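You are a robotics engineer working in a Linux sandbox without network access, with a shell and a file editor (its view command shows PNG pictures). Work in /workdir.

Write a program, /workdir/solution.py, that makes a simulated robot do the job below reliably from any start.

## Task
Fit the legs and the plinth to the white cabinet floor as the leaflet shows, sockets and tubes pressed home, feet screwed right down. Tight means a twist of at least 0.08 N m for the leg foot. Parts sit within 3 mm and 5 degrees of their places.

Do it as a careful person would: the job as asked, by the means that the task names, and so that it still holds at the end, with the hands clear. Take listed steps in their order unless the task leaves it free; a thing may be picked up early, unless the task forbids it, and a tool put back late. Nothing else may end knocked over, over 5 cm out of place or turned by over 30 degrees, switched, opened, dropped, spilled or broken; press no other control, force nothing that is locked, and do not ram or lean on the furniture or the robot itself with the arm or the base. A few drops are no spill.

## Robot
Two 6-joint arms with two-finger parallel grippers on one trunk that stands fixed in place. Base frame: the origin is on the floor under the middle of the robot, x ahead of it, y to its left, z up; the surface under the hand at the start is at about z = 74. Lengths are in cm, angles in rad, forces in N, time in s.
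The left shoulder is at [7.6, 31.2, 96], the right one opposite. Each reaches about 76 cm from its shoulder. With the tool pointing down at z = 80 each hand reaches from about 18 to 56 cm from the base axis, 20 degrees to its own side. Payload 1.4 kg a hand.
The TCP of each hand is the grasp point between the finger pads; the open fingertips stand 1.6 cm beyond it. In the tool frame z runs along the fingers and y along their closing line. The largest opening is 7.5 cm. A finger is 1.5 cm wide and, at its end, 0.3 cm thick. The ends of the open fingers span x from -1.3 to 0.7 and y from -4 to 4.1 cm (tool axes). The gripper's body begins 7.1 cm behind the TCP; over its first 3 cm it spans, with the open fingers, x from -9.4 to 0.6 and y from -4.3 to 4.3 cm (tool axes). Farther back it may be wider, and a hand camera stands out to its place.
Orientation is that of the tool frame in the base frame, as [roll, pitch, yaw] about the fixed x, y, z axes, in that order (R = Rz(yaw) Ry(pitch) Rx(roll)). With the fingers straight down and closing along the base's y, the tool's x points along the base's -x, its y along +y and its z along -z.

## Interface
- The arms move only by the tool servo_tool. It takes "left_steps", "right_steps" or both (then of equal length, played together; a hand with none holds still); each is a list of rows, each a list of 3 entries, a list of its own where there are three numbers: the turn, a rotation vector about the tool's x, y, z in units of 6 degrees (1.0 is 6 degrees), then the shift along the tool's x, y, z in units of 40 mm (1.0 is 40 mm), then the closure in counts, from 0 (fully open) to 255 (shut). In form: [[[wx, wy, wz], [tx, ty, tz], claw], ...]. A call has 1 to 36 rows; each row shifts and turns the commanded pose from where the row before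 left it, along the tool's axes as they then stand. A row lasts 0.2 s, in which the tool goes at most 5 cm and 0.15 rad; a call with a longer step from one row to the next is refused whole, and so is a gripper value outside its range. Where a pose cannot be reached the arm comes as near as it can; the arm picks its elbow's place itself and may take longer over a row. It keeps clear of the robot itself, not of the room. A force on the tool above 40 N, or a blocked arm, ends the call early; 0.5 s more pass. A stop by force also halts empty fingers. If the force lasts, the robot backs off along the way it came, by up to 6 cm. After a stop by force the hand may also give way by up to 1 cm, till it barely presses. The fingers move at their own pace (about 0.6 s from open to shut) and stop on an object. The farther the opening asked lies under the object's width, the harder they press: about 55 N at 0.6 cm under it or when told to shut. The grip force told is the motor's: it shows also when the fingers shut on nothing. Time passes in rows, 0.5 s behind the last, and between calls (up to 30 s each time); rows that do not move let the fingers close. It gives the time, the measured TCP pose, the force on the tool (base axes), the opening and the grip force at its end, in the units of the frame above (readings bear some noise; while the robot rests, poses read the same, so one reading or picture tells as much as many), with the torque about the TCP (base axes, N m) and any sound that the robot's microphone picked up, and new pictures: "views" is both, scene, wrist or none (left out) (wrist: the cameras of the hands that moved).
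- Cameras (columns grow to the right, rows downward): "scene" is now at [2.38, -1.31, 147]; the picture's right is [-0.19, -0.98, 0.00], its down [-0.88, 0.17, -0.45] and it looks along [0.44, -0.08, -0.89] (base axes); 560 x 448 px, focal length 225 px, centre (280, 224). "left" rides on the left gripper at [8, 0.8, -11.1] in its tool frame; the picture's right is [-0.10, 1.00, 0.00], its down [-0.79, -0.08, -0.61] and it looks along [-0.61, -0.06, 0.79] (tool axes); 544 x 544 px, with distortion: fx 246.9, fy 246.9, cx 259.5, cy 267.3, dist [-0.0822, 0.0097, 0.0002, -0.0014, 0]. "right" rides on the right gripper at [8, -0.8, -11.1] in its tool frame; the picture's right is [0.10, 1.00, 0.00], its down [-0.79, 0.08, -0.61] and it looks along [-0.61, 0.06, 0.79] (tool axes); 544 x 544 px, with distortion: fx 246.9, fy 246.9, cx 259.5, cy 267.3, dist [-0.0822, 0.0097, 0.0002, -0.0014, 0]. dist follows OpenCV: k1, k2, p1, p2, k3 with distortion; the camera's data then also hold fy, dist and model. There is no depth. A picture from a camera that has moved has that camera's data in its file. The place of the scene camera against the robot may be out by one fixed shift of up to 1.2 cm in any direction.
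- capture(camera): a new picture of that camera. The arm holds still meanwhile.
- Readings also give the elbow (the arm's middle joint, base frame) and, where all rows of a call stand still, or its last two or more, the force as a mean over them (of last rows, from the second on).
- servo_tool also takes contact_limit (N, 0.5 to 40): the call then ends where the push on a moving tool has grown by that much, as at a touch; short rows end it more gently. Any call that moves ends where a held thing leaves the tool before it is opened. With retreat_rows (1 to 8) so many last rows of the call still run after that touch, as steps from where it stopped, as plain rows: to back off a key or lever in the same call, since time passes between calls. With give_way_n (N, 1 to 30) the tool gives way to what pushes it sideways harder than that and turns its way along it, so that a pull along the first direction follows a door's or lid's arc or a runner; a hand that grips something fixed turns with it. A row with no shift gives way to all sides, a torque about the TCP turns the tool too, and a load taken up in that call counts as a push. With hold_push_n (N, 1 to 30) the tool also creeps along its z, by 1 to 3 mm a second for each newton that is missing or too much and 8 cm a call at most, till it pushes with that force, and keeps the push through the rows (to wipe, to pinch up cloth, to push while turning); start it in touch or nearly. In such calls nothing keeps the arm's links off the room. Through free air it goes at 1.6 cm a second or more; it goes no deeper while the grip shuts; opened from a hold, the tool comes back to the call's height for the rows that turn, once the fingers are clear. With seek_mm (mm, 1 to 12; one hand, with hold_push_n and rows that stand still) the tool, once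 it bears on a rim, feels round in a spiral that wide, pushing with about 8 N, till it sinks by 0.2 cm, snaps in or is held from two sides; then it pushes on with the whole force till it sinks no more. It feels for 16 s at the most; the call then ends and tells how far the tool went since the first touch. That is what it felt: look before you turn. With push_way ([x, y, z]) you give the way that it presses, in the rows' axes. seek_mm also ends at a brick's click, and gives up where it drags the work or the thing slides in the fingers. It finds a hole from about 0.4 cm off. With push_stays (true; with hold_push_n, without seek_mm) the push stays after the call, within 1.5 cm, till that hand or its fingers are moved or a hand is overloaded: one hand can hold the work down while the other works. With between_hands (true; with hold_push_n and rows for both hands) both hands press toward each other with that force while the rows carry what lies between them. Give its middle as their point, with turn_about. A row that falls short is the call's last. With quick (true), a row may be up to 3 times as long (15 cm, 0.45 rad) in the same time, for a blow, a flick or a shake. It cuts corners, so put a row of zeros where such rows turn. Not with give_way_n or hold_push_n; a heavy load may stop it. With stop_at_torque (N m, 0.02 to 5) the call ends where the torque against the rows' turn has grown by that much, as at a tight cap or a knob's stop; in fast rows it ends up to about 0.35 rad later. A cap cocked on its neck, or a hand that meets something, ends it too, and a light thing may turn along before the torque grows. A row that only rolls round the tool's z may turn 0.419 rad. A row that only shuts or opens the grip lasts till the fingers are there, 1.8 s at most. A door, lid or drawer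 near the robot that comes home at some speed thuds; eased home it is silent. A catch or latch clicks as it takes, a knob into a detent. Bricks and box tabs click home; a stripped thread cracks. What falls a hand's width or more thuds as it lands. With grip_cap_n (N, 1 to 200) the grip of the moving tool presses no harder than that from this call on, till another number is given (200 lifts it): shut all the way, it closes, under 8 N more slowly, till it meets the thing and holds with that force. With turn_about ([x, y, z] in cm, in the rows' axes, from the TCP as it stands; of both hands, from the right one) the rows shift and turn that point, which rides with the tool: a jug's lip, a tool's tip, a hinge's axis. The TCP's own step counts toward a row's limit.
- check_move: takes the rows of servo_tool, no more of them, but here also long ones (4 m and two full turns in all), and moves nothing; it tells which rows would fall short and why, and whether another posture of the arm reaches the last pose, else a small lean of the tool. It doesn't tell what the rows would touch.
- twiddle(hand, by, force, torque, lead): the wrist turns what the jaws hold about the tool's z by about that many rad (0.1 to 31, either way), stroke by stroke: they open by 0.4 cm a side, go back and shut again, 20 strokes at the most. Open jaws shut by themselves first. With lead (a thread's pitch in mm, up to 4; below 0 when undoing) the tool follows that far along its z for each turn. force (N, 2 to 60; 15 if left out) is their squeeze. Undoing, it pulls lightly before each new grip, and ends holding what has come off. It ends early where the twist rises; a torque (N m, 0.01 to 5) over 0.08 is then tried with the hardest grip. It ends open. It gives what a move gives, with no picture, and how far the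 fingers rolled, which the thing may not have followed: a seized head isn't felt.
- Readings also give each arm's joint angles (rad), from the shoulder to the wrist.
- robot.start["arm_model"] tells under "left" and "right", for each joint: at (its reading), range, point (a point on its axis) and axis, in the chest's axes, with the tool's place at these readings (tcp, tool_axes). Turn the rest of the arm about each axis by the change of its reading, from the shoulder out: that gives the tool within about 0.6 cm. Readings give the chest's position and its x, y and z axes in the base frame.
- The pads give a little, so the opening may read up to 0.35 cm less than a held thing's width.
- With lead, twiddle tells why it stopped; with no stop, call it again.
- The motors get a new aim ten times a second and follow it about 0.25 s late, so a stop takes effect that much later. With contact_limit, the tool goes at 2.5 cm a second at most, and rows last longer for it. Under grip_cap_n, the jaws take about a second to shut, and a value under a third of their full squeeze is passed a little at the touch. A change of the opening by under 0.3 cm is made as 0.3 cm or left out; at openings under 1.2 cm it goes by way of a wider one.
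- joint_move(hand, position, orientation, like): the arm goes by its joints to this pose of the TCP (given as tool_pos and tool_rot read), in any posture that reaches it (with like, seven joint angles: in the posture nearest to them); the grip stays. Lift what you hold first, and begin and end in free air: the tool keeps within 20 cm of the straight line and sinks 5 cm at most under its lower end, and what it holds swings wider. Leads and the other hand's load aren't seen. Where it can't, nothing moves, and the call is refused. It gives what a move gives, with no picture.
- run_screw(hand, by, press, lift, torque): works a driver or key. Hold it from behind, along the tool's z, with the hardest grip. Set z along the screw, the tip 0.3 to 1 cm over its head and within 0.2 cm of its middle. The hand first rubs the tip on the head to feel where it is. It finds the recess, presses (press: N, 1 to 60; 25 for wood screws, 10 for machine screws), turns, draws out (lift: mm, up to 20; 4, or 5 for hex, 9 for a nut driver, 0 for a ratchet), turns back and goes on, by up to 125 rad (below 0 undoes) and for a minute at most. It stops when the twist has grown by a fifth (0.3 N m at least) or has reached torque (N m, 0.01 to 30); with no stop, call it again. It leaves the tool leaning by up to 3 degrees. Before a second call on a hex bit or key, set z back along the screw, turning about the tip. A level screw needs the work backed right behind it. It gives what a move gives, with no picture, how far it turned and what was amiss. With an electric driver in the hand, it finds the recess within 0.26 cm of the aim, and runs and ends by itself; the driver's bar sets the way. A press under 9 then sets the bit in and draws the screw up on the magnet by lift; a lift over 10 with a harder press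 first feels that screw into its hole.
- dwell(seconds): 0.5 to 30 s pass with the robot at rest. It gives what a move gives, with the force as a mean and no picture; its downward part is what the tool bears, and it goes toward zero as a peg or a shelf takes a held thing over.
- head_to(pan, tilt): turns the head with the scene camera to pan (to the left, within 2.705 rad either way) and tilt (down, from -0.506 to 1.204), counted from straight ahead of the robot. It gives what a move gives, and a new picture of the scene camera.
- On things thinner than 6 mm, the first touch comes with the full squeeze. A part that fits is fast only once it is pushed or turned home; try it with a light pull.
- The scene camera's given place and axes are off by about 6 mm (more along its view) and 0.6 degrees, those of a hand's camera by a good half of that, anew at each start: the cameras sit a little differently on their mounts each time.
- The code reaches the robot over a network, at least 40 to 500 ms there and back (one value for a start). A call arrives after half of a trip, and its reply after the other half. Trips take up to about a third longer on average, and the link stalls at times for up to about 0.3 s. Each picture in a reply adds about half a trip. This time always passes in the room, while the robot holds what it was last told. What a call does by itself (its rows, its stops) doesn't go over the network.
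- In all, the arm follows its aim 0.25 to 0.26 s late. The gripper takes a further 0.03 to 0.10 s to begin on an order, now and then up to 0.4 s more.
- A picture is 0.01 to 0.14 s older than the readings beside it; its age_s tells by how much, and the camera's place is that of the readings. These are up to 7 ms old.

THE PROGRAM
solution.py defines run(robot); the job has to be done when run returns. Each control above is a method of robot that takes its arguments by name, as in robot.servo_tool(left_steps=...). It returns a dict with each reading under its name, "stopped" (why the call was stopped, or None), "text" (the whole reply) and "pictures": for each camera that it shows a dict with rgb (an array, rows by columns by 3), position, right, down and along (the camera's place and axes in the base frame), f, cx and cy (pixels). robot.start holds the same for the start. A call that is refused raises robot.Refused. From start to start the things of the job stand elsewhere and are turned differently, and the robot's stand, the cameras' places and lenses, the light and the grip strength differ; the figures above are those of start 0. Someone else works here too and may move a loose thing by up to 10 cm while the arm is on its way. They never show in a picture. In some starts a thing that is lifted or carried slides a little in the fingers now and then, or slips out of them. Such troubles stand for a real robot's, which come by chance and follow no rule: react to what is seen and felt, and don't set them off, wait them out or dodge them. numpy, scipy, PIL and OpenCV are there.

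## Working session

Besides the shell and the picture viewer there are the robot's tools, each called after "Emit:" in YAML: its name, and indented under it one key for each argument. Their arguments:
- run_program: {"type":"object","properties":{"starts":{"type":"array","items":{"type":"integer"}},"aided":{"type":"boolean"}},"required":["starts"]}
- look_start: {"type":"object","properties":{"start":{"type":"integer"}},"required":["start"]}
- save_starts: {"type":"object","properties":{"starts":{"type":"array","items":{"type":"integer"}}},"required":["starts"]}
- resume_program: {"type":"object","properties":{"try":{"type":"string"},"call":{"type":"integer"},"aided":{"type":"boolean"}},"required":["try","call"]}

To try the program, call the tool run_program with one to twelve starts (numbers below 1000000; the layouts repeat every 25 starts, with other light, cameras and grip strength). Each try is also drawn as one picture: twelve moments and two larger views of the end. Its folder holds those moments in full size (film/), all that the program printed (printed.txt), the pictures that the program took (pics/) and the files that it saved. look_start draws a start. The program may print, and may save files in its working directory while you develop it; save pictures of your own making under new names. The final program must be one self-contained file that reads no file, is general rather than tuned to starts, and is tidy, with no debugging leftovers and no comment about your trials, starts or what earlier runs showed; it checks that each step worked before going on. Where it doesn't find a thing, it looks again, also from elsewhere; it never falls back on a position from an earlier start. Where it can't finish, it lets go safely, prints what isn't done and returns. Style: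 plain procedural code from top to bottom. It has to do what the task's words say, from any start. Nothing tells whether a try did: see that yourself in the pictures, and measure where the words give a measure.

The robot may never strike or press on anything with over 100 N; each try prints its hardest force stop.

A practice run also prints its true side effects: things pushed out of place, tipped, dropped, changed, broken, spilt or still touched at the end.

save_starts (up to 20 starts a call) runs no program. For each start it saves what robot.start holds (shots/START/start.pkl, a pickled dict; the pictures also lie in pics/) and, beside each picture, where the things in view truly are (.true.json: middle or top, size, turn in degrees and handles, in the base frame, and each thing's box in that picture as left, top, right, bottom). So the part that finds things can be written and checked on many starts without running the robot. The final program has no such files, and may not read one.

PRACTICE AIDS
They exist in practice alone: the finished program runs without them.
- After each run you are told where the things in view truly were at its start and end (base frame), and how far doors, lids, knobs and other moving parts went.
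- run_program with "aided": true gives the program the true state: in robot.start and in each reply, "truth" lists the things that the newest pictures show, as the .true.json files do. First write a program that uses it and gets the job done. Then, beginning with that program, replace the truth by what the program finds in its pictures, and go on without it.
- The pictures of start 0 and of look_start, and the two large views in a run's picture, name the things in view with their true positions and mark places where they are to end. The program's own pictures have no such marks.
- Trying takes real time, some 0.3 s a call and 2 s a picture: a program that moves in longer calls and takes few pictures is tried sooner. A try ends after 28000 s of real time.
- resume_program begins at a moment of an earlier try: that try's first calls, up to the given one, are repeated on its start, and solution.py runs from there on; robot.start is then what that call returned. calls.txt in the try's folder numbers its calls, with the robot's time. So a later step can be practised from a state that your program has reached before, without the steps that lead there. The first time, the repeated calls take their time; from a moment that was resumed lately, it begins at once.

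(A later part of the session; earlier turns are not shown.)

```bash
cd /workdir && wc -l src/*.py && cat src/a_head.py src/b_arm.py src/c_motion.py
```

```text
    86 src/a_head.py
   138 src/b_arm.py
   156 src/c_motion.py
   192 src/d_parts.py
   191 src/e_camera.py
   104 src/f_fit.py
   289 src/g_find.py
   258 src/h_plan.py
   200 src/i_look.py
   127 src/j_hand.py
   217 src/k_job.py
   131 src/l_plinth.py
   113 src/z_run.py
  2202 total
"""Fit four legs and the plinth to the cabinet floor, in the order of the leaflet.

Lengths are in cm, angles in rad, forces in N. Poses are 4 x 4 matrices in the work
frame: its origin is on the table under the middle of the cabinet floor, x points to
the plinth's side and z up.
"""
from itertools import product
from types import SimpleNamespace

import cv2
import numpy as np
from numpy.lib.stride_tricks import sliding_window_view
from numpy.linalg import inv, norm
from scipy.spatial.transform import Rotation

DEG = np.pi / 180
X, Y, Z = np.eye(3)

class Record(SimpleNamespace):
    """Named values; a record equals only itself."""
    __eq__, __ne__, __hash__ = object.__eq__, object.__ne__, object.__hash__


job = Record()


class Setback(Exception):
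    """A step did not work out; look again and start it anew."""


# ---------------------------------------------------------------- geometry

def unit(v):
    return v / np.maximum(norm(v, axis=-1, keepdims=True), 1e-9)


def shift(v):
    v = np.asarray(v, float)
    T = np.zeros(v.shape[:-1] + (4, 4)) + np.eye(4)
    T[..., :3, 3] = v
    return T


def turn(axis, angle=1.0):
    w = np.asarray(axis, float) * np.asarray(angle, float)[..., None]
    T = shift(w * 0)
    T[..., :3, :3] = Rotation.from_rotvec(w.reshape(-1, 3)).as_matrix().reshape(w.shape + (3,))
    return T


def frame(x, y, z, origin):
    T = shift(origin)
    u, _, vt = np.linalg.svd(np.stack([x, y, z], -1))
    T[..., :3, :3] = u @ vt
    return T


def apply(T, points):
    return points @ np.swapaxes(T[..., :3, :3], -1, -2) + T[..., None, :3, 3]


def spot(T, point=(0, 0, 0)):
    return T[..., :3, :3] @ np.asarray(point, float) + T[..., :3, 3]


def nudged(T, step):
    """T shifted by step[:3] and turned about its own origin by step[3:], in outer axes."""
    moved = turn(step[..., 3:]) @ T
    moved[..., :3, 3] = T[..., :3, 3] + step[..., :3]
    return moved


def step_to(A, B):
    """The step that nudges A onto B."""
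    return np.r_[spot(B) - spot(A), Rotation.from_matrix(B[:3, :3] @ A[:3, :3].T).as_rotvec()]


def lean(T):
    return np.arccos(np.clip(T[..., 2, 2], -1, 1))


def jacobian(function, x, h=1e-4):
    y = function(x)
    return y, np.stack([(function(x + d) - y) / h for d in np.eye(len(x)) * h], -1)


# ---------------------------------------------------------------- the arm's model

LINKS = np.array([[2, 0, 0], [0, 0, 26.4], [24.5, 0, 6], [7.4, 0, 0], [0, 0, 0], [16.63, 0, -4.4]])
AXES = np.array([Z, Y, Y, Y, Z, X])
FLANGE = turn(Y, 90 * DEG)
DOWN = turn(Y, 180 * DEG)
LOWEST = np.array([-2.0, -1.5, -1.24, -1.52, -1.5, -2.04])
HIGHEST = np.array([2.0, 2.04, 1.46, 1.52, 1.5, 2.04])
STIFFNESS = np.array([80, 80, 80, 10, 10, 10])                 # N m / rad
FRICTION = np.array([6, 8, 8, 18, 17, 14]) * 1e-3              # lag of a moving joint, rad
LOAD_FRICTION = np.array([2, 2, 2, 8, 8, 8]) * 1e-3            # and its growth, rad / N m
DAMPING = np.array([0.05, 0.05, 0.05, 0.15, 0.12, 0.1])        # s
RUN_UP = np.array([15, 12, 12, 25, 25, 25]) * 1e-3             # travel that takes up a joint's play, rad
MOST_LEAD = 0.33                                               # of a command over its joint, rad
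MASSES = np.array([0, 1.47, 0.98, 0.47, 0.4, 0.7])
ROW_TIME = 0.2

# What is learnt anew in each job: joint zeros, pose of the shoulder, pose of the camera on
# its mount, and the flex (per N m) and backlash of the joints.
ERROR_MEAN = np.r_[np.zeros(10), -0.9, np.zeros(7), 0, .04, .04, .35, .3, 0, .19, .09, 0, .03, .12, .06] * DEG
ERROR_SPREAD = np.r_[np.array([.5, .5, .5, 3, 3, 3]) * DEG, 2, 2, 1, np.array([.3, .4, 1]) * DEG, .25, .25, .25,
                     np.array([.3, .3, .3, .01, .01, .02, .1, .1, .01, .04, .04, .04, .04, .04, .04]) * DEG]
ERROR_DRIFT = np.r_[np.zeros(6), 0.02, 0.02, 0.005, np.zeros(21)]


def joint_frames(q):
    """The frames of the six joints and of the tool, from the shoulder."""
    frames, T = [], np.eye(4)
    turns = turn(AXES, q)
    for j in range(6):
        frames.append(T @ turns[..., j, :, :])
        T = frames[-1] @ shift(LINKS[j])
    return np.stack(frames + [T @ FLANGE], -3)


def joint_angles(T):
    """Joint angles for tool poses given from the shoulder; nan where out of reach."""
    wrist = spot(T, [-4.4, 0, -16.63])
    swing = np.arctan2(wrist[..., 1], wrist[..., 0])
    M = turn(Z, -swing) @ T @ FLANGE.T
    pitch = np.arctan2(-M[..., 2, 0], M[..., 0, 0])
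    out = norm(wrist[..., :2], axis=-1) - 2 - 7.4 * np.cos(pitch)
    up = wrist[..., 2] + 7.4 * np.sin(pitch)
    upper, fore = norm(LINKS[1]), norm(LINKS[2])
    cosine = (out ** 2 + up ** 2 - upper ** 2 - fore ** 2) / (2 * upper * fore)
    bend = np.arccos(np.where(abs(cosine) <= 1, cosine, np.nan))
    shoulder = np.arctan2(out, up) - np.arctan2(fore * np.sin(bend), upper + fore * np.cos(bend))
    elbow = bend - np.arctan2(LINKS[2, 0], LINKS[2, 2])
    return np.stack([swing, shoulder, elbow, pitch - shoulder - elbow,
                     np.arcsin(np.clip(M[..., 1, 0], -1, 1)),
                     np.arctan2(-M[..., 1, 2], M[..., 1, 1])], -1)


def joint_rates(q, point=(0, 0, 0)):
    """How a point of the tool shifts, and the tool turns, with each joint (6 x 6)."""
    frames = joint_frames(q)
    axes = np.einsum("jab,jb->ja", frames[:6, :3, :3], AXES)
    return np.c_[np.cross(axes, spot(frames[6], point) - spot(frames[:6])), axes].T


def weight_torque(q):
    frames = joint_frames(q)
    origins = spot(frames)
    middles = (origins[:6] + origins[1:]) / 2
    middles[4:] = origins[4] + np.outer([2, 8], frames[6, :3, 2])
    axes = np.einsum("jab,jb->ja", frames[:6, :3, :3], AXES)
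    levers = np.array([MASSES[j:] @ (middles[j:] - origins[j]) for j in range(6)])
    return np.sum(np.cross(levers, -0.0981 * Z) * axes, 1)


def shoulder_pose(arm, errors=None):
    return nudged(arm.shoulder, (arm.errors if errors is None else errors)[6:12])


def tool_pose(arm, q=None):
    return shoulder_pose(arm) @ joint_frames(arm.q if q is None else q)[..., 6, :, :]


def posture(arm, T, margin=0.05):
    """The arm's true joint angles for tool poses; nan where it can't take them."""
    q = joint_angles(inv(shoulder_pose(arm)) @ T)
    motor = q - arm.errors[:6]
    within = np.all((motor > LOWEST + margin) & (motor < HIGHEST - margin), -1)
    return np.where(within[..., None], q, np.nan)


def true_angles(arm, errors):
    torque = weight_torque(arm.motor) - arm.effort
    drag = 0.35 * arm.way + 0.65 * np.tanh((arm.command - arm.motor) / 0.005)
    return arm.motor + errors[:6] + errors[18:24] * torque - errors[24:] * drag


def camera_pose(arm, errors):
    tool = shoulder_pose(arm, errors) @ joint_frames(true_angles(arm, errors))[6]
    return tool @ nudged(arm.mount, errors[12:18])


def read_pose(reply, hand):
    T = shift(reply[hand + "_tool_pos"])
    T[:3, :3] = Rotation.from_euler("xyz", reply[hand + "_tool_rot"]).as_matrix()
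    return T


def given_camera(picture):
    return frame(picture["right"], picture["down"], picture["along"], picture["position"])


def read_arm(arm, reply):
    """Take over a reply's readings; the tool's pose is told more finely than the joints."""
    a = reply[arm.name + "_joint angles"]
    motor = np.array([-arm.side * a[0], a[1], a[3] - np.pi / 2, a[4],
                      arm.side * (a[5] - np.pi / 2), -arm.side * a[6]])
    weights = np.array([100, 100, 100, 2000, 2000, 2000])
    miss = step_to(joint_frames(motor)[6], inv(arm.root) @ read_pose(reply, arm.name)) * weights
    rates = joint_rates(motor) * weights[:, None]
    motor += np.linalg.solve(rates.T @ rates + 1e6 * np.eye(6), rates.T @ miss)
    if arm.motor is not None:
        arm.way = np.clip(arm.way + (motor - arm.motor) / 0.0025, -1, 1)
    arm.motor = motor
    arm.q = true_angles(arm, arm.errors)
    arm.opening = reply[arm.name + "_gripper_width"]
    arm.reply = reply


def make_arm(name, side):
    start = job.robot.start
    arm = Record(
        name=name, side=side, root=shift([6, 30 * side, 96]), shoulder=shift([6, 30 * side, 96]),
        mount=inv(read_pose(start, name)) @ given_camera(start["pictures"][name]),
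        errors=ERROR_MEAN.copy(), doubt=np.diag(ERROR_SPREAD ** 2), lag=np.zeros((2, 6)),
        motor=None, command=0, way=np.zeros(6), effort=np.zeros(6), thrust=0, claw=0,
        load=None, grip=None, width=0, shunned=[])
    read_arm(arm, start)
    arm.command = arm.motor.copy()
    arm.q = true_angles(arm, arm.errors)
    return arm


# ---------------------------------------------------------------- driving the joints

def closure(opening):
    return int(np.clip(round(255 * (1 - opening / 7.5)), 0, 255))


def command_rows(arm, commands):
    """servo_tool's rows for a run of motor commands; long steps are split up."""
    rows, last = [], arm.command
    for command in commands:
        pieces = 1
        while True:
            between = np.linspace(last, command, pieces + 1)
            poses = joint_frames(between)[:, 6]
            steps = inv(poses[:-1]) @ poses[1:]
            turns = Rotation.from_matrix(steps[:, :3, :3]).as_rotvec()
            if norm(turns, axis=1).max() < 0.145 and norm(spot(steps), axis=1).max() < 4.8:
                break
            pieces += 1
        for w, t, q in zip(turns, spot(steps), between[1:]):
            rows.append(([(w / (6 * DEG)).tolist(), (t / 4).tolist(), arm.claw], q))
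        last = command
    return rows


def take_up_command(arm):
    """After a stop the commanded pose is unknown: set it to where the tool is."""
    arm.command = np.clip(arm.motor, LOWEST, HIGHEST)
    T = arm.root @ joint_frames(arm.command)[6]
    arm.effort = np.zeros(6)
    try:
        read_arm(arm, job.robot.joint_move(
            hand=arm.name, position=spot(T).tolist(), like=arm.reply[arm.name + "_joint angles"],
            orientation=Rotation.from_matrix(T[:3, :3]).as_euler("xyz").tolist()))
    except job.robot.Refused:
        pass


def play(moves, picture=False):
    """Send each of these arms its run of motor commands; the runs are played together."""
    runs = {arm: command_rows(arm, np.clip(commands, LOWEST, HIGHEST)) for arm, commands in moves.items()}
    count = max(map(len, runs.values()))
    for arm, rows in runs.items():
        rows += [([[0, 0, 0], [0, 0, 0], arm.claw], rows[-1][1])] * (count - len(rows))
    for end in range(36, count + 36, 36):
        steps = {arm.name + "_steps": [row for row, _ in rows[end - 36:end]] for arm, rows in runs.items()}
        reply = job.robot.servo_tool(**steps, views="wrist" if picture and end >= count else "none",
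                                     grip_cap_n=job.squeeze)
        job.heard += str(reply.get("heard") or "")
        for arm, rows in runs.items():
            arm.command = rows[:end][-1][1]
            read_arm(arm, reply)
            trace(arm, rows[end - 36:end])  #D
        if reply["stopped"] or "out of reach" in reply["text"]:
            for arm in runs:
                take_up_command(arm)
            raise Setback(f"a move was stopped: {reply['stopped'] or 'out of reach'}")


def send(arm, commands, picture=False):
    play({arm: commands}, picture)


def motor_command(arm, q, way, effort):
    """The command that brings the joints to q, moving them this way against their friction."""
    torque = weight_torque(q) - effort
    lag = FRICTION + LOAD_FRICTION * abs(torque) + np.where(way > 0, arm.lag[0], arm.lag[1])
    return q - arm.errors[:6] - arm.errors[18:24] * torque + way * (lag + arm.errors[24:]) + effort / STIFFNESS


def effort_for(arm, q, force, point=(0, 0, 1)):
    """Joint torques that bear the load and press down at a point of the tool, as far as they may."""
    effort = (arm.thrust - force * Z) @ shoulder_pose(arm)[:3, :3] @ joint_rates(q, point)[:3] / 100
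    effort /= max(abs(effort / STIFFNESS).max() / MOST_LEAD, 1)
    if arm.load:
        effort += joint_rates(q, spot(arm.grip, arm.load.kind.middle))[2] * arm.load.kind.weight / 100
    return effort


def path_commands(arm, path, rest, press=0):
    """Motor commands from a run's first posture on, and how far each joint goes at last without turning back."""
    commands, last, run = [], path[0], np.zeros(6)
    for q in list(path[1:]) + [path[-1]] * rest:
        step = (q - last) * (abs(q - last) > 1e-4)
        last, run = q, np.where(step * run < 0, step, run + step)
        arm.effort = effort_for(arm, q, press)
        commands.append(motor_command(arm, q, np.sign(run), arm.effort) + DAMPING * step / ROW_TIME)
    return np.array(commands), run


def follow(arm, path, rest=2, picture=False, press=0):
    """Go along a run of postures, one a row: through free air, or pressing down."""
    commands, run = path_commands(arm, np.vstack([arm.q, path]), rest, press)
    send(arm, commands, picture)
    if rest >= 2 and not press:
        short = np.clip((path[-1] - arm.q) * np.sign(run), -0.01, 0.01)
        telling = (abs(run) > 0.008) | (short > 0)
        arm.lag = np.clip(arm.lag + 0.5 * short * telling * np.array([run > 0, run < 0]), -0.02, 0.02)


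def eased(rows):
    """Shares of a way, row by row, that start and end gently."""
    t = np.arange(1, rows + 1) / rows
    return t * t * (3 - 2 * t)


def straight_path(arm, goal, rows):
    start = tool_pose(arm)
    path = posture(arm, nudged(start, np.outer(eased(rows), step_to(start, goal))), 0.0)
    if np.isnan(path[-1]).any():
        raise Setback("a pose is out of reach")
    return path[~np.isnan(path).any(1)]


def upward_path(arm, rise):
    """Straight up by this much, or as far as the arm reaches."""
    poses = shift(np.outer(eased(int(rise / 1.2) + 2) * rise, Z)) @ tool_pose(arm)
    path = np.vstack([arm.q, posture(arm, poses, -0.03)])
    return path[~np.isnan(path[:, 0])]


def land(arm, goal, beyond=0.0, height=1.2):
    """Come down exactly on a tool pose from a height, and aim this far beyond it.

    The hand halts half way, with every joint on its way there, to see how far they lag.
    """
    q, above = posture(arm, shift(np.outer([0, height], Z)) @ goal, 0)
    if np.isnan(q + above).any():
        raise Setback("a pose is out of reach")
    way = np.where(q < above, -1, 1)
    run_up = way * np.maximum(RUN_UP - abs(q - above), 0)
    approach = q - np.outer([1, 0.85, 0.65, 0.5, 0.45], q - above) - np.outer([1, 0.8, 0.5, 0.33, 0.25], run_up)
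    for _ in range(2):
        hop = upward_path(arm, max(goal[2, 3] + 0.85 * height - tool_pose(arm)[2, 3], 0))
        shares = eased(int(norm(spot(tool_pose(arm, hop[-1])) - spot(goal) - 0.85 * height * Z) / 0.8) + 2)
        follow(arm, np.vstack([hop[2:], hop[-1] + np.outer(shares, approach[0] - hop[-1]), approach]))
        if np.all((arm.q - q) * way < 0.15 * RUN_UP):
            break
    heights = np.r_[height / 3, height / 4, np.arange(height / 8, -beyond, -0.3), -beyond]
    path = posture(arm, shift(np.outer(heights, Z)) @ goal, -0.05)
    send(arm, path[~np.isnan(path[:, 0])] + arm.command - arm.q)


def swing_path(start, goal):
    poses = joint_frames(np.linspace(start, goal, 9))[:, 6]
    steps = np.array([step_to(a, b) for a, b in zip(poses, poses[1:])])
    rows = int(8 * max(norm(steps[:, :3], axis=1).max() / 4.0, norm(steps[:, 3:], axis=1).max() / 0.125)) + 3
    speeds = np.minimum(np.minimum(np.arange(1, rows + 1), np.arange(rows, 0, -1) - 0.3), 3)
    return start + np.outer(np.cumsum(speeds) / speeds.sum(), goal - start)


def set_fingers(arm, opening, rows=2, picture=False):
    arm.claw = closure(opening)
    send(arm, [arm.command] * rows, picture)
```

```bash
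cd /workdir && cat src/d_parts.py src/h_plan.py
```

```text
# ---------------------------------------------------------------- shapes
# A shape is a table of upright prisms: middle (3), half sizes (3), corner radius, bore radius.

def rod(radius, bottom, top, bore=0.0, x=0.0, y=0.0):
    return [x, y, (bottom + top) / 2, radius, radius, (top - bottom) / 2, radius, bore]


def box(xs, ys, zs, corner=0.0):
    spans = np.array([xs, ys, zs], float)
    return [*spans.mean(1), *abs(spans[:, 1] - spans[:, 0]) / 2, corner, 0.0]


def distance(shape, points):
    """Signed distance of points from a shape."""
    x, y, z = (abs(points[..., k, None] - shape[:, k]) for k in range(3))
    u, v = x - shape[:, 3] + shape[:, 6], y - shape[:, 4] + shape[:, 6]
    side = np.where((u > 0) & (v > 0), np.sqrt(u * u + v * v), np.maximum(u, v)) - shape[:, 6]
    if shape[:, 7].any():
        side = np.where(shape[:, 7] > 0, np.maximum(side, shape[:, 7] - np.sqrt(x * x + y * y)), side)
    up = z - shape[:, 5]
    return np.where((side > 0) & (up > 0), np.sqrt(side * side + up * up), np.maximum(side, up)).min(-1)


def blocked(shape, points, eye):
    """Which of the lines from points to the eye pass through the shape."""
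    start = points[:, None] - shape[:, :3]
    way = unit(eye - points)[:, None] + 1e-9
    walls = (np.array([-1, 1])[:, None, None, None] * (shape[:, 3:6] - 0.02) - start) / way
    enter = np.maximum(walls.min(0).max(-1), 0)
    leave = np.minimum(walls.max(0).min(-1), norm(eye - points, axis=1)[:, None])
    flat = np.sum(way[..., :2] ** 2, -1)
    nearest = -np.sum(start[..., :2] * way[..., :2], -1) / flat
    beside = np.sum(start[..., :2] ** 2, -1) - nearest ** 2 * flat

    def length_within(radius):
        half = np.sqrt(np.maximum(radius ** 2 - beside, 0) / flat)
        return np.maximum(np.minimum(leave, nearest + half) - np.maximum(enter, nearest - half), 0)

    outer = norm(shape[:, 3:5] - shape[:, 6:7], axis=1) + shape[:, 6] - 0.02
    rounded = (shape[:, 6] > 0) & (shape[:, 6] < shape[:, 3])
    return (length_within(outer - 0.15 * rounded) - length_within(shape[:, 7] + 0.02) > 0.03).any(1)


def ticks(low, high, gap):
    count = max(int(round(abs(high - low) / gap)), 1)
    return low + (np.arange(count) + 0.5) * (high - low) / count


def sharp_edges(shape, gap):
    """Points and directions (6) along the outer edges of a shape."""
    edges = []
    for index, (x, y, z, a, b, h, corner, bore) in enumerate(shape):
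        rim, own = [], []
        for sign in (-1, 1):
            if corner < a:
                rim += [[t, sign * b, 1, 0] for t in ticks(corner - a, a - corner, gap)]
                rim += [[sign * a, t, 0, 1] for t in ticks(corner - b, b - corner, gap)]
            if corner == 0:
                own += [[x + sign * a, y + s * b, t, 0, 0, 1] for s in (-1, 1) for t in ticks(z - h, z + h, gap)]
        for radius, u, v in ((corner, a - corner, b - corner), (bore, 0, 0)):
            for angle in ticks(0, 2 * np.pi, gap / radius) if radius else ():
                c, s = np.cos(angle), np.sin(angle)
                rim.append([np.sign(c) * u + radius * c, np.sign(s) * v + radius * s, -s, c])
        own = np.array(own + [[x + u, y + v, level, c, s, 0] for u, v, c, s in rim for level in (z - h, z + h)])
        others = np.delete(shape, index, 0)
        edges.append(own[distance(others, own[:, :3]) > 0.01] if len(others) else own)
    return np.vstack(edges)


def outline(kind, eye):
    """The edges and contours of a part that an eye sees, in the part's own frame."""
    edges = [kind.edges]
    for x, y, z, a, _, h, corner, _ in kind.shape:
        away = np.hypot(eye[0] - x, eye[1] - y)
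        if corner == a < away:
            levels = ticks(z - h, z + h, kind.gap)
            for angle in np.arctan2(eye[1] - y, eye[0] - x) + np.array([-1, 1]) * np.arccos(a / away):
                edges.append([x + a * np.cos(angle), y + a * np.sin(angle), 0, 0, 0, 1]
                             + np.outer(levels, [0, 0, 1, 0, 0, 0]))
    edges = np.vstack(edges)
    return edges[~blocked(kind.shape, edges[:, :3], eye)]


def rims(prism, bore=False):
    """Points round the lower and the upper rim of a prism, or of its bore."""
    angles = ticks(0, 2 * np.pi, np.pi / 8)
    ways = np.c_[np.cos(angles), np.sin(angles), 0 * angles]
    rim = prism[7] * ways if bore else np.sign(ways) * (prism[3:6] - prism[6]) + prism[6] * ways
    return prism[:3] + np.array([rim - prism[5] * Z, rim + prism[5] * Z])


def make_kind(name, pieces, gap=0.25, rough=0.0, **facts):
    """gap: the spacing of the points along its edges; rough: how far its true edges stray from them."""
    shape = np.array(pieces, float)
    low, high = (shape[:, :3] - shape[:, 3:6]).min(0), (shape[:, :3] + shape[:, 3:6]).max(0)
    return Record(name=name, shape=shape, gap=gap, rough=rough, edges=sharp_edges(shape, gap), low=low, high=high,
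                  middle=(low + high) / 2, size=norm(high - low) / 2, height=high[2], **facts)


# ---------------------------------------------------------------- the parts and the bench

TABLE_HEIGHT = 74.0
FLOOR_TOP = 1.8
FLOOR_HALF = np.array([13.0, 15.0])
LEGS = np.array([[5.2, -10.5, 0], [5.2, 10.5, 0], [-8.5, -10.5, 0], [-8.5, 10.5, 0]])
PEGS = [(x, y) for x in (-2.1, 2.1) for y in (-2.1, 2.1)]
HOLES = np.array([leg + [x, y, FLOOR_TOP] for leg in LEGS for x, y in PEGS])
HOLE_RADIUS = 0.4
PITCH = 0.3


def pinches(heights, depth, sides=24):
    """Tool poses that pinch a part across its axis, from so many sides and at all slants."""
    height, around, slant = (a.ravel() for a in np.meshgrid(heights, np.arange(sides) / sides, np.arange(72) * 5))
    return (shift(np.outer(height, Z)) @ turn(Z, around * 2 * np.pi) @ turn(Y, slant * DEG)
            @ shift([0.1 + 0.4 * depth, 0, depth - 0.85]))


def edge_grips():
    """Tool poses that take the plinth by its upper edge."""
    along, slant, height = (a.ravel() for a in np.meshgrid(np.arange(-6, 7), np.arange(-50, 51, 5), [7.5, 8.5]))
    poses = shift(np.outer(along, Y) + np.outer(height, Z) + 0.8 * X) @ turn(X, slant * DEG)
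    return [(poses @ turn(Z, side * 90 * DEG) @ DOWN, 1.6, (along / 2) ** 2 + height - 7.5, True) for side in (-1, 1)]


def grasp_table(*sets):
    """Each set gives tool poses, the width they hold, their drawback and whether they can fit the part."""
    poses = np.concatenate([entry[0] for entry in sets])
    widths, drawbacks, fitting = (np.concatenate([np.broadcast_to(entry[k], len(entry[0])) for entry in sets])
                                  for k in (1, 2, 3))
    return Record(poses=poses, widths=widths, drawbacks=drawbacks, fitting=fitting)


# home: height of a part's underside once it is fitted; entry: how far above that it first
# meets its seat; lies: lean and roll of the ways it can lie; rests: how many of these are
# safe to put it down in; symmetry: like turns about its axis.
SOCKET = make_kind(
    "leg socket", [rod(2.05, 1.25, 3.05, 1.75), box((-2.9, 2.9), (-2.9, 2.9), (0.85, 1.25), 0.7)]
    + [rod(0.3, 0, 0.85, x=x, y=y) for x, y in PEGS],
    count=4, weight=0.3, home=0.95, entry=0.85, symmetry=4, lies=[(0, 0), (62, 0), (117, 0), (180, 0)], rests=1,
    grasps=grasp_table((pinches([2.35], 0), 4.1, 0, True)))
TUBE = make_kind(
    "leg tube", [rod(1.6, 5.4, 8.4, 1.26), rod(1.6, 0.25, 5.4), rod(1.41, 0, 0.25)],
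    count=4, weight=0.4, home=2.2, entry=1.8, symmetry=24, lies=[(0, 0), (90, 0), (180, 0)], rests=2,
    grasps=grasp_table((pinches([4.2, 5.6, 7.0], 0.25), 3.2, 0, True), (pinches([1.6], 0.25), 3.2, 0, False)))
CLIP = make_kind(
    "plinth clip", [rod(2.05, 0, 1.6, 1.65), box((1.9, 3.05), (-0.9, 0.9), (0, 0.4)),
                    box((3.05, 3.35), (-1.3, 1.3), (0, 3.4))],
    count=2, weight=0.1, home=4.0, entry=6.6, symmetry=1,
    lies=[(0, 0), (90, 0), (90, 76), (90, -76), (161, 0)], rests=1,
    grasps=grasp_table((pinches([1.25], 0), 4.1, 0, True),
                       (shift(3.2 * X) @ turn(Z, 90 * DEG) @ pinches([2.7], 0, sides=2), 0.3, 3, False)))
FOOT = make_kind(
    "leg foot", [rod(0.75, 0, 0.25), rod(1.0, 0.25, 2.2), rod(2.3, 2.2, 3.4)], rough=0.06,
    count=4, weight=0.3, home=8.4, entry=2.2, symmetry=24, lies=[(58, 0), (0, 0), (180, 0)], rests=2,
    grasps=grasp_table((pinches([2.8], 0.6), 4.7, 0, True), (pinches([3.1], 0), 4.7, 3, True)))
PLINTH = make_kind(
    "plinth board", [box((0, 1.6), (-15, 15), (0, 9.8))]
    + [box((-0.7, 0), (y - 2.05, y + 2.05), (3.0, 5.2)) for y in (-10.5, 10.5)], gap=0.4,
    count=1, weight=3.0, home=1.8, entry=2.65, symmetry=1, lies=[(0, 0)], rests=0, grasps=grasp_table(*edge_grips()))
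SMALL_PARTS = [SOCKET, TUBE, CLIP, FOOT]
END_FOR_END = shift(TUBE.height * Z) @ DOWN

FLOOR = make_kind("cabinet floor", [box((-13, 13), (-15, 15), (0, FLOOR_TOP))], gap=2)
FLOOR_FACE = make_kind("floor's upper face", [box((-13, 13), (-15, 15), (FLOOR_TOP, FLOOR_TOP))], gap=0.8)
STOPS = make_kind("floor's stops", [box((9 * x, 15 * x), (11 * y, 17 * y), (0, 1.2))
                                    for x in (-1, 1) for y in (-1, 1)], gap=2)
BLOCK = make_kind("block", [[x, y, 1.5, 3, 3, 1.5, 0, 1.2] for x in (-4, 4) for y in (-4, 4)]
                  + [box((-7, 7), (-1, 1), (0, 3)), box((-1, 1), (-7, 7), (0, 3))], gap=0.5, symmetry=4)
RACK = make_kind("rack", [box((x - 0.75, x + 0.75), (y - 0.75, y + 0.75), (0, 2.5))
                          for x in (-1.15, 2.75) for y in (-6, 6)])
LEAFLET = make_kind("leaflet", [box((0.68 * z, 19), (-21.5, 21.5), (max(z - 1.5, 0), z + 1.5))
                                for z in range(0, 28, 3)], gap=4, symmetry=1)
TRUNK = make_kind("robot's trunk", [box((-20, 17), (-43, 43), (86, 90.5))], gap=4)


def make_thing(kind, pose):
    """seat: the leg it sits on; fast: pressed or screwed home; mouth: how sure a tube's open end is."""
    return Record(kind=kind, pose=pose, seat=None, fast=False, mouth=0.0, presses=0)


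def resting(kind, lie=(0, 0), step=15):
    """The poses of a part that lies this way on a top, with its middle over the origin."""
    T = turn(Y, lie[0] * DEG) @ turn(Z, lie[1] * DEG) @ shift(-kind.middle)
    yaws = np.arange(0, 360 if lie[0] % 180 else 360 / kind.symmetry, step)
    return turn(Z, yaws * DEG) @ shift(-Z * apply(T, kind.edges[:, :3])[:, 2].min()) @ T


def middle(thing):
    return spot(thing.pose, thing.kind.middle)


# ---------------------------------------------------------------- keeping clear

FINGER_BALLS = np.array([[x, r, z, r] for z, r, back, count in [
    (1.45, 0.15, -0.7, 3), (0.7, 0.22, -1.35, 3), (-0.2, 0.3, -2.1, 4), (-1.3, 0.45, -2.9, 4),
    (-2.6, 0.7, -3.8, 4), (-4.2, 1.0, -5.4, 4), (-5.8, 1.3, -8.2, 5)] for x in np.linspace(back, 0.6 - r, count)])
BODY_BALLS = np.array([[x, y, -7.6, 2.0] for x in np.linspace(-8, -0.8, 4) for y in np.linspace(-3.3, 3.3, 4)]
                      + [[-4.4, 0, z, 3.7] for z in (-11, -14, -17)]
                      + [[8.5, 0.8, -11.8, 2.6], [8.5, -0.8, -11.8, 2.6], [5, 0, -13, 2], [2, 0, -13, 2]])
ARM_BALLS = [(3, [7.4, 0, 4]), (3, [7.4, 0, 7]), (3, [0, 0, 0]), (3, [2, 0, 5]), (2, [17, 0, 6]), (2, [9, 0, 6])]


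def gaps_to(things, points, radii):
    """The least distance of each set of balls from each thing, counted up to 4 cm."""
    gaps = np.full((len(things), len(points)), 4.0)
    radii = np.broadcast_to(radii, points.shape[:-1])
    columns = np.moveaxis(points, -1, 0)
    low, high = (np.ascontiguousarray(columns + side * (radii + 4), np.float32) for side in (-1, 1))
    for gap, thing in zip(gaps, things):
        half = abs(thing.pose[:3, :3]) @ (thing.kind.high - thing.kind.middle)
        least, most = np.float32([middle(thing) - half, middle(thing) + half])[..., None, None]
        near = np.nonzero(np.all((low < most) & (high > least), 0))
        if len(near[0]):
            np.minimum.at(gap, near[0], distance(thing.kind.shape, apply(inv(thing.pose), points[near])) - radii[near])
    return gaps


def all_but(thing):
    return [other for other in job.things if other is not thing] + job.bench


def arm_balls(arm, q, opening, loaded):
    """Middles and radii of balls that stand for the arm in each of these postures."""
    frames = shoulder_pose(arm) @ joint_frames(q)
    balls = np.vstack([FINGER_BALLS, FINGER_BALLS * [1, -1, 1, 1], BODY_BALLS])
    if loaded:
        points = arm.load.kind.edges[::5, :3]
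        balls = np.vstack([balls, np.c_[apply(arm.grip, points), np.full(len(points), 0.1)]])
    sliding = np.outer(np.sign(balls[:, 1]) * (np.arange(len(balls)) < 2 * len(FINGER_BALLS)), Y)
    hand = apply(frames[:, 6], balls[:, :3] + np.multiply.outer(opening / 2, sliding))
    links = [spot(frames[:, joint], point)[:, None] for joint, point in ARM_BALLS]
    return np.concatenate([hand] + links, 1), np.r_[balls[:, 3], np.full(len(links), 3.7)]


def arm_gaps(arm, q, opening, things, loaded=False):
    return gaps_to(things, *arm_balls(arm, q, opening, loaded))


def raised(arm, q, height, back):
    """The posture with the tool lifted to a height and drawn back toward the shoulder, or the nearest such."""
    T = tool_pose(arm, q)
    inward = unit((spot(arm.shoulder) - spot(T)) * [1, 1, 0])
    changes = sorted(product(range(-6, 12, 2), range(0, 50, 7)), key=lambda change: abs(change[0]) + change[1] / 6)
    steps = [np.r_[inward * (back + more) + Z * max(height - T[2, 3], 0), np.cross(Z, inward) * slant * DEG]
             for more, slant in changes]
    postures = np.vstack([posture(arm, nudged(T, np.array(steps))), q])
    return postures[~np.isnan(postures[:, 0])][0] if height else q


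def detours(arm, goal):
    """Runs of postures to pass on the way to a goal: the plain ones first, then random ones."""
    for height, back in [(0, 0), (10, 0), (14, 0), (18, 0), (22, 0), (14, 6), (22, 8), (28, 4)]:
        yield [raised(arm, q, height, back) for q in (arm.q, goal)]
    for _ in range(80):
        first, last = (raised(arm, q, *job.dice.uniform([6, -8], [28, 12])) for q in (arm.q, goal))
        between = first + (last - first) * job.dice.uniform(size=6)
        yield [first, raised(arm, between, *job.dice.uniform([14, -15], [32, 10])), last]


def route(arm, goal):
    """Postures, row by row, that take the arm and its load to the goal clear of everything."""
    best = (-0.9, None)
    opening = max(arm.opening, 7.5 * (1 - arm.claw / 255))
    for count, detour in enumerate(detours(arm, goal)):
        stops = [arm.q] + detour + [goal]
        path = np.vstack([arm.q] + [swing_path(a, b) for a, b in zip(stops, stops[1:]) if abs(a - b).max() > 1e-3])
        gaps = arm_gaps(arm, path, opening, job.things + job.bench, bool(arm.load))
        places = spot(tool_pose(arm, path))
        wanted = np.minimum(*(gaps[:, [end]] + 0.2 * norm(places - places[end], axis=1) for end in (0, -1)))
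        spare = np.min(gaps - np.minimum(wanted - 0.2, 2.0))
        best = max(best, (spare, path), key=lambda entry: entry[0])
        if best[0] >= (0 if count < 7 else -0.5):
            break
    route_note(arm, goal, detour, best, opening)  #D
    if best[1] is None:
        raise Setback("there is no clear way for the arm")
    return np.vstack([best[1][1:], goal])


def rest_posture(arm):
    return np.array([1.15 * arm.side, 0.2, -0.2, 1.3, 0, 0])


def parked(arm):
    return abs(arm.q - rest_posture(arm)).max() < 0.15


def park(arm):
    if not parked(arm):
        follow(arm, route(arm, rest_posture(arm)), rest=0)


def travel(arm, goal, **options):
    """Take the tool to a pose, with the other arm out of the way."""
    q = posture(arm, goal, 0.01)
    if np.isnan(q).any():
        raise Setback("a pose is out of reach")
    for other in job.arms:
        if other is not arm:
            park(other)
    follow(arm, route(arm, q), **options)


# ---------------------------------------------------------------- choosing grasps

HOVER = 4.0
MOVE_COST = 4.0
TOUCH_COST = 60.0


def strain(arm, T, rise):
    """How awkward tool poses are that are come to from above; infinite where out of reach.

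    Postures in which the present step has already gone wrong count as awkward, too.
    """
    cost = (lean(T @ DOWN) / (45 * DEG)) ** 2 + (T[..., 2, 1] / 0.2) ** 2
    for lift in (0, rise):
        q = posture(arm, shift(np.multiply.outer(lift, Z)) @ T) - arm.errors[:6]
        spare = np.minimum(q - LOWEST, HIGHEST - q)
        cost = cost + 0.7 * np.sum(np.maximum(1 - spare / [0.3, 0.3, 0.5, 0.3, 0.3, 0.3], 0) ** 2, -1)
        cost = cost + sum(1.5 * np.exp(-np.sum((q - failed) ** 2, -1) / 0.2) for failed in arm.shunned)
    return np.nan_to_num(cost, nan=np.inf)


def crowding(arm, T, opening, things):
    """How near the open hand comes to things at and above these poses; infinite where it runs into one."""
    gaps = np.minimum(*(arm_gaps(arm, posture(arm, shift(lift * Z) @ T, -0.1), opening, things) for lift in (0, HOVER)))
    least = gaps.min(0)
    cost = 3 * np.sum(np.maximum(1 - gaps / 1.3, 0) ** 2, 0) + TOUCH_COST * (least < 0.08) * (1.1 - least)
    return np.where(least > -0.4, cost, np.inf)


def with_crowding(costs, arm, T, opening, things):
    """The costs of tool poses, with their crowding added."""
    costs, open_to = costs.copy(), np.isfinite(costs)
    if open_to.any():
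        costs[open_to] += crowding(arm, T[open_to], np.broadcast_to(opening, costs.shape)[open_to], things)
    return costs


def reach_costs(kind, places, rise):
    """The strain of every grasp at every place, by place, arm and grasp."""
    costs = np.full((len(places), 2, len(kind.grasps.poses)), np.inf, np.float32)
    upward = np.einsum("pa,gab->pgb", places[:, 2, :3], kind.grasps.poses[:, :3, :3], optimize=True)
    p, g = np.nonzero((upward[..., 2] < -0.45) & (abs(upward[..., 1]) < 0.3))
    for a, arm in enumerate(job.arms):
        costs[p, a, g] = strain(arm, places[p] @ kind.grasps.poses[g], rise)
    return costs


def way_stations(thing):
    """Poses in which a part may be put down on the way, to be taken anew."""
    others = [other for other in job.things if other is not thing]
    spots = np.array([[x, 0, FLOOR_TOP] for x in (-8, -1.5, 5)])
    spots = list(spots[gaps_to(others, spots[:, None] + Z, 4.0).min(0, initial=4) > 1.5])
    grid = plane_grid(np.arange(-14, 20, 2), np.arange(-56, 57, 2), 0).reshape(-1, 3)
    room = gaps_to(others + job.bench[1:], grid[:, None] + Z, 4.5).min(0)
    for arm in job.arms:
        merit = np.where(room > 0.5, room - 0.2 * norm(grid - spot(arm.shoulder, [38, 0, -22]), axis=1), -np.inf)
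        for _ in range(2):
            if merit.max() > -np.inf:
                spots.append(grid[merit.argmax()])
                merit[norm(grid - spots[-1], axis=1) < 8] = -np.inf
    rests = [pose for lie in thing.kind.lies[:thing.kind.rests] for pose in resting(thing.kind, lie, 30)]
    return np.array([shift(place) @ rest for place in spots for rest in rests]).reshape(-1, 4, 4)


def plan_carry(thing, goals):
    """The first move of the easiest way to bring a part to one of its goals.

    A part that lies on its side may be taken askew: the closing fingers swing it round.
    The crowding at a place is first guessed, and worked out only once the way leads there.
    """
    kind, grasps, guess = thing.kind, thing.kind.grasps, 4.0
    twists = np.array([0, -20, 20, -40, 40] if abs(thing.pose[2, 2]) < 0.7 else [0]) * DEG
    starts = shift(middle(thing)) @ turn(Z, twists) @ shift(-middle(thing)) @ thing.pose
    stations = way_stations(thing)
    places = np.concatenate([starts, goals, stations])
    role = np.repeat(["start", "goal", "station"], [len(starts), len(goals), len(stations)])
    costs = guess + np.concatenate([
        reach_costs(kind, starts, HOVER), np.where(grasps.fitting, 2 * reach_costs(kind, goals, kind.entry + 2), np.inf),
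        reach_costs(kind, stations, HOVER)])
    costs[:len(starts)] += (abs(twists) / (8 * DEG))[:, None, None]
    checked = np.zeros(len(places), bool)
    while True:
        to_go = np.where(role == "goal", 0, np.inf)
        for _ in range(4):
            onward = costs + np.float32(np.where(role == "start", np.inf, to_go))[:, None, None]
            total = costs + np.float32(onward.min(0) + MOVE_COST + grasps.drawbacks)
            to_go = np.where(role == "goal", 0, total.min((1, 2)))
        way, moves = [to_go[:len(starts)].argmin()], []
        if np.isinf(to_go[way[0]]):
            return Record(thing=thing, cost=np.inf)
        while role[way[-1]] != "goal":
            moves.append(np.unravel_index(total[way[-1]].argmin(), total.shape[1:]))
            way.append(onward[(slice(None),) + moves[-1]].argmin())
        if checked[way].all():
            break
        for p in (p for p in way if not checked[p]):
            checked[p] = True
            costs[p] -= guess
            stages = [(grasps.widths + 1, make_thing(kind, places[p]))] + [(7.5, thing)] * int(0 < p < len(starts))
            for opening, itself in stages:
                costs[p] = [with_crowding(row, arm, places[p] @ grasps.poses, opening, all_but(thing) + [itself])
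                            for arm, row in zip(job.arms, costs[p])]
    arm, grasp, width = job.arms[moves[0][0]], grasps.poses[moves[0][1]], grasps.widths[moves[0][1]]
    pick = places[way[0]] @ grasp
    openings = np.full(5, 7.5) if way[0] else width + np.linspace(2.2, 1, 5)
    opening = openings[crowding(arm, np.array([pick] * 5), openings, all_but(thing) + [thing]).argmin()]
    return Record(thing=thing, cost=to_go[way[0]], moves=len(moves), arm=arm, pick=pick, grip=inv(grasp),
                  width=width, opening=opening, place=places[way[1]])


def hardship(thing, step):
    """How hard a part would be to take if it lay this step from where it is."""
    moved, grasps = make_thing(thing.kind, shift(step) @ thing.pose), thing.kind.grasps
    costs = [with_crowding(row, arm, moved.pose @ grasps.poses, grasps.widths + 1.5, all_but(thing) + [moved])
             for arm, row in zip(job.arms, reach_costs(thing.kind, moved.pose[None], HOVER)[0])]
    out = min(norm((middle(moved) - spot(arm.shoulder))[:2]) for arm in job.arms)
    return min(np.min(costs), 20) + 0.2 * max(out - 60, 0) ** 2


def plan_drag(thing):
    """The easiest stroke of the shut fingertips that draws a far part to where it can be taken."""
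    arm = min(job.arms, key=lambda arm: norm(middle(thing) - spot(arm.shoulder)))
    inward = (spot(arm.shoulder) - middle(thing)) * [1, 1, 0]
    edges = apply(thing.pose, thing.kind.edges[::3, :3])
    behind, aside, height = (a.ravel() for a in np.meshgrid(np.arange(-4, 6, 0.5), np.arange(-3, 3.1, 1.5), [0.6, 1.2, 1.8]))
    slant, roll = (a.ravel() for a in np.meshgrid(np.arange(20, 71, 5), [0, -45, 45, -75, 75, -100, 100]))
    best, now = Record(thing=thing, cost=np.inf), hardship(thing, 0 * Z)
    for length, swerve in product([10, 7, 4] if norm(inward) > 56 else [], range(-100, 101, 25)):
        way = spot(turn(Z, swerve * DEG), unit(inward))
        swept = edges + np.outer(np.arange(1, length + 1), way)[:, None] + 0.5 * Z
        drawback = 30 + hardship(thing, (length - 1) * way) - now
        if drawback > min(best.cost, 25) or gaps_to(all_but(thing), swept, 0).min() < 0.2:
            continue
        tips = middle(thing) * [1, 1, 0] + np.c_[-behind, aside, height + edges[:, 2].min()] @ [way, np.cross(Z, way), Z]
        ahead = distance(thing.kind.shape, apply(inv(thing.pose), tips[:, None] + np.outer(np.arange(0, 2.6, 0.1), way)))
        biting = (ahead[:, 0] > 0.6) & (ahead.min(1) < -0.1)
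        poses = (aimed(arm, tips[biting, None], slant, 0, roll) @ shift(-1.6 * Z)).reshape(-1, 4, 4)
        costs = np.repeat((aside ** 2 + 2 * height ** 2)[biting], len(slant)) + drawback + strain(arm, poses, HOVER) / 3
        costs = with_crowding(costs, arm, poses, 0, all_but(thing) + [thing])
        for later in (shift(share * length * way) @ poses for share in (0.5, 1)):
            costs = with_crowding(costs + strain(arm, later, HOVER) / 20, arm, later, 0, all_but(thing))
        if costs.min(initial=np.inf) < best.cost:
            best = Record(thing=thing, cost=costs.min(), arm=arm, start=poses[costs.argmin()], stroke=length * way)
    return best
```

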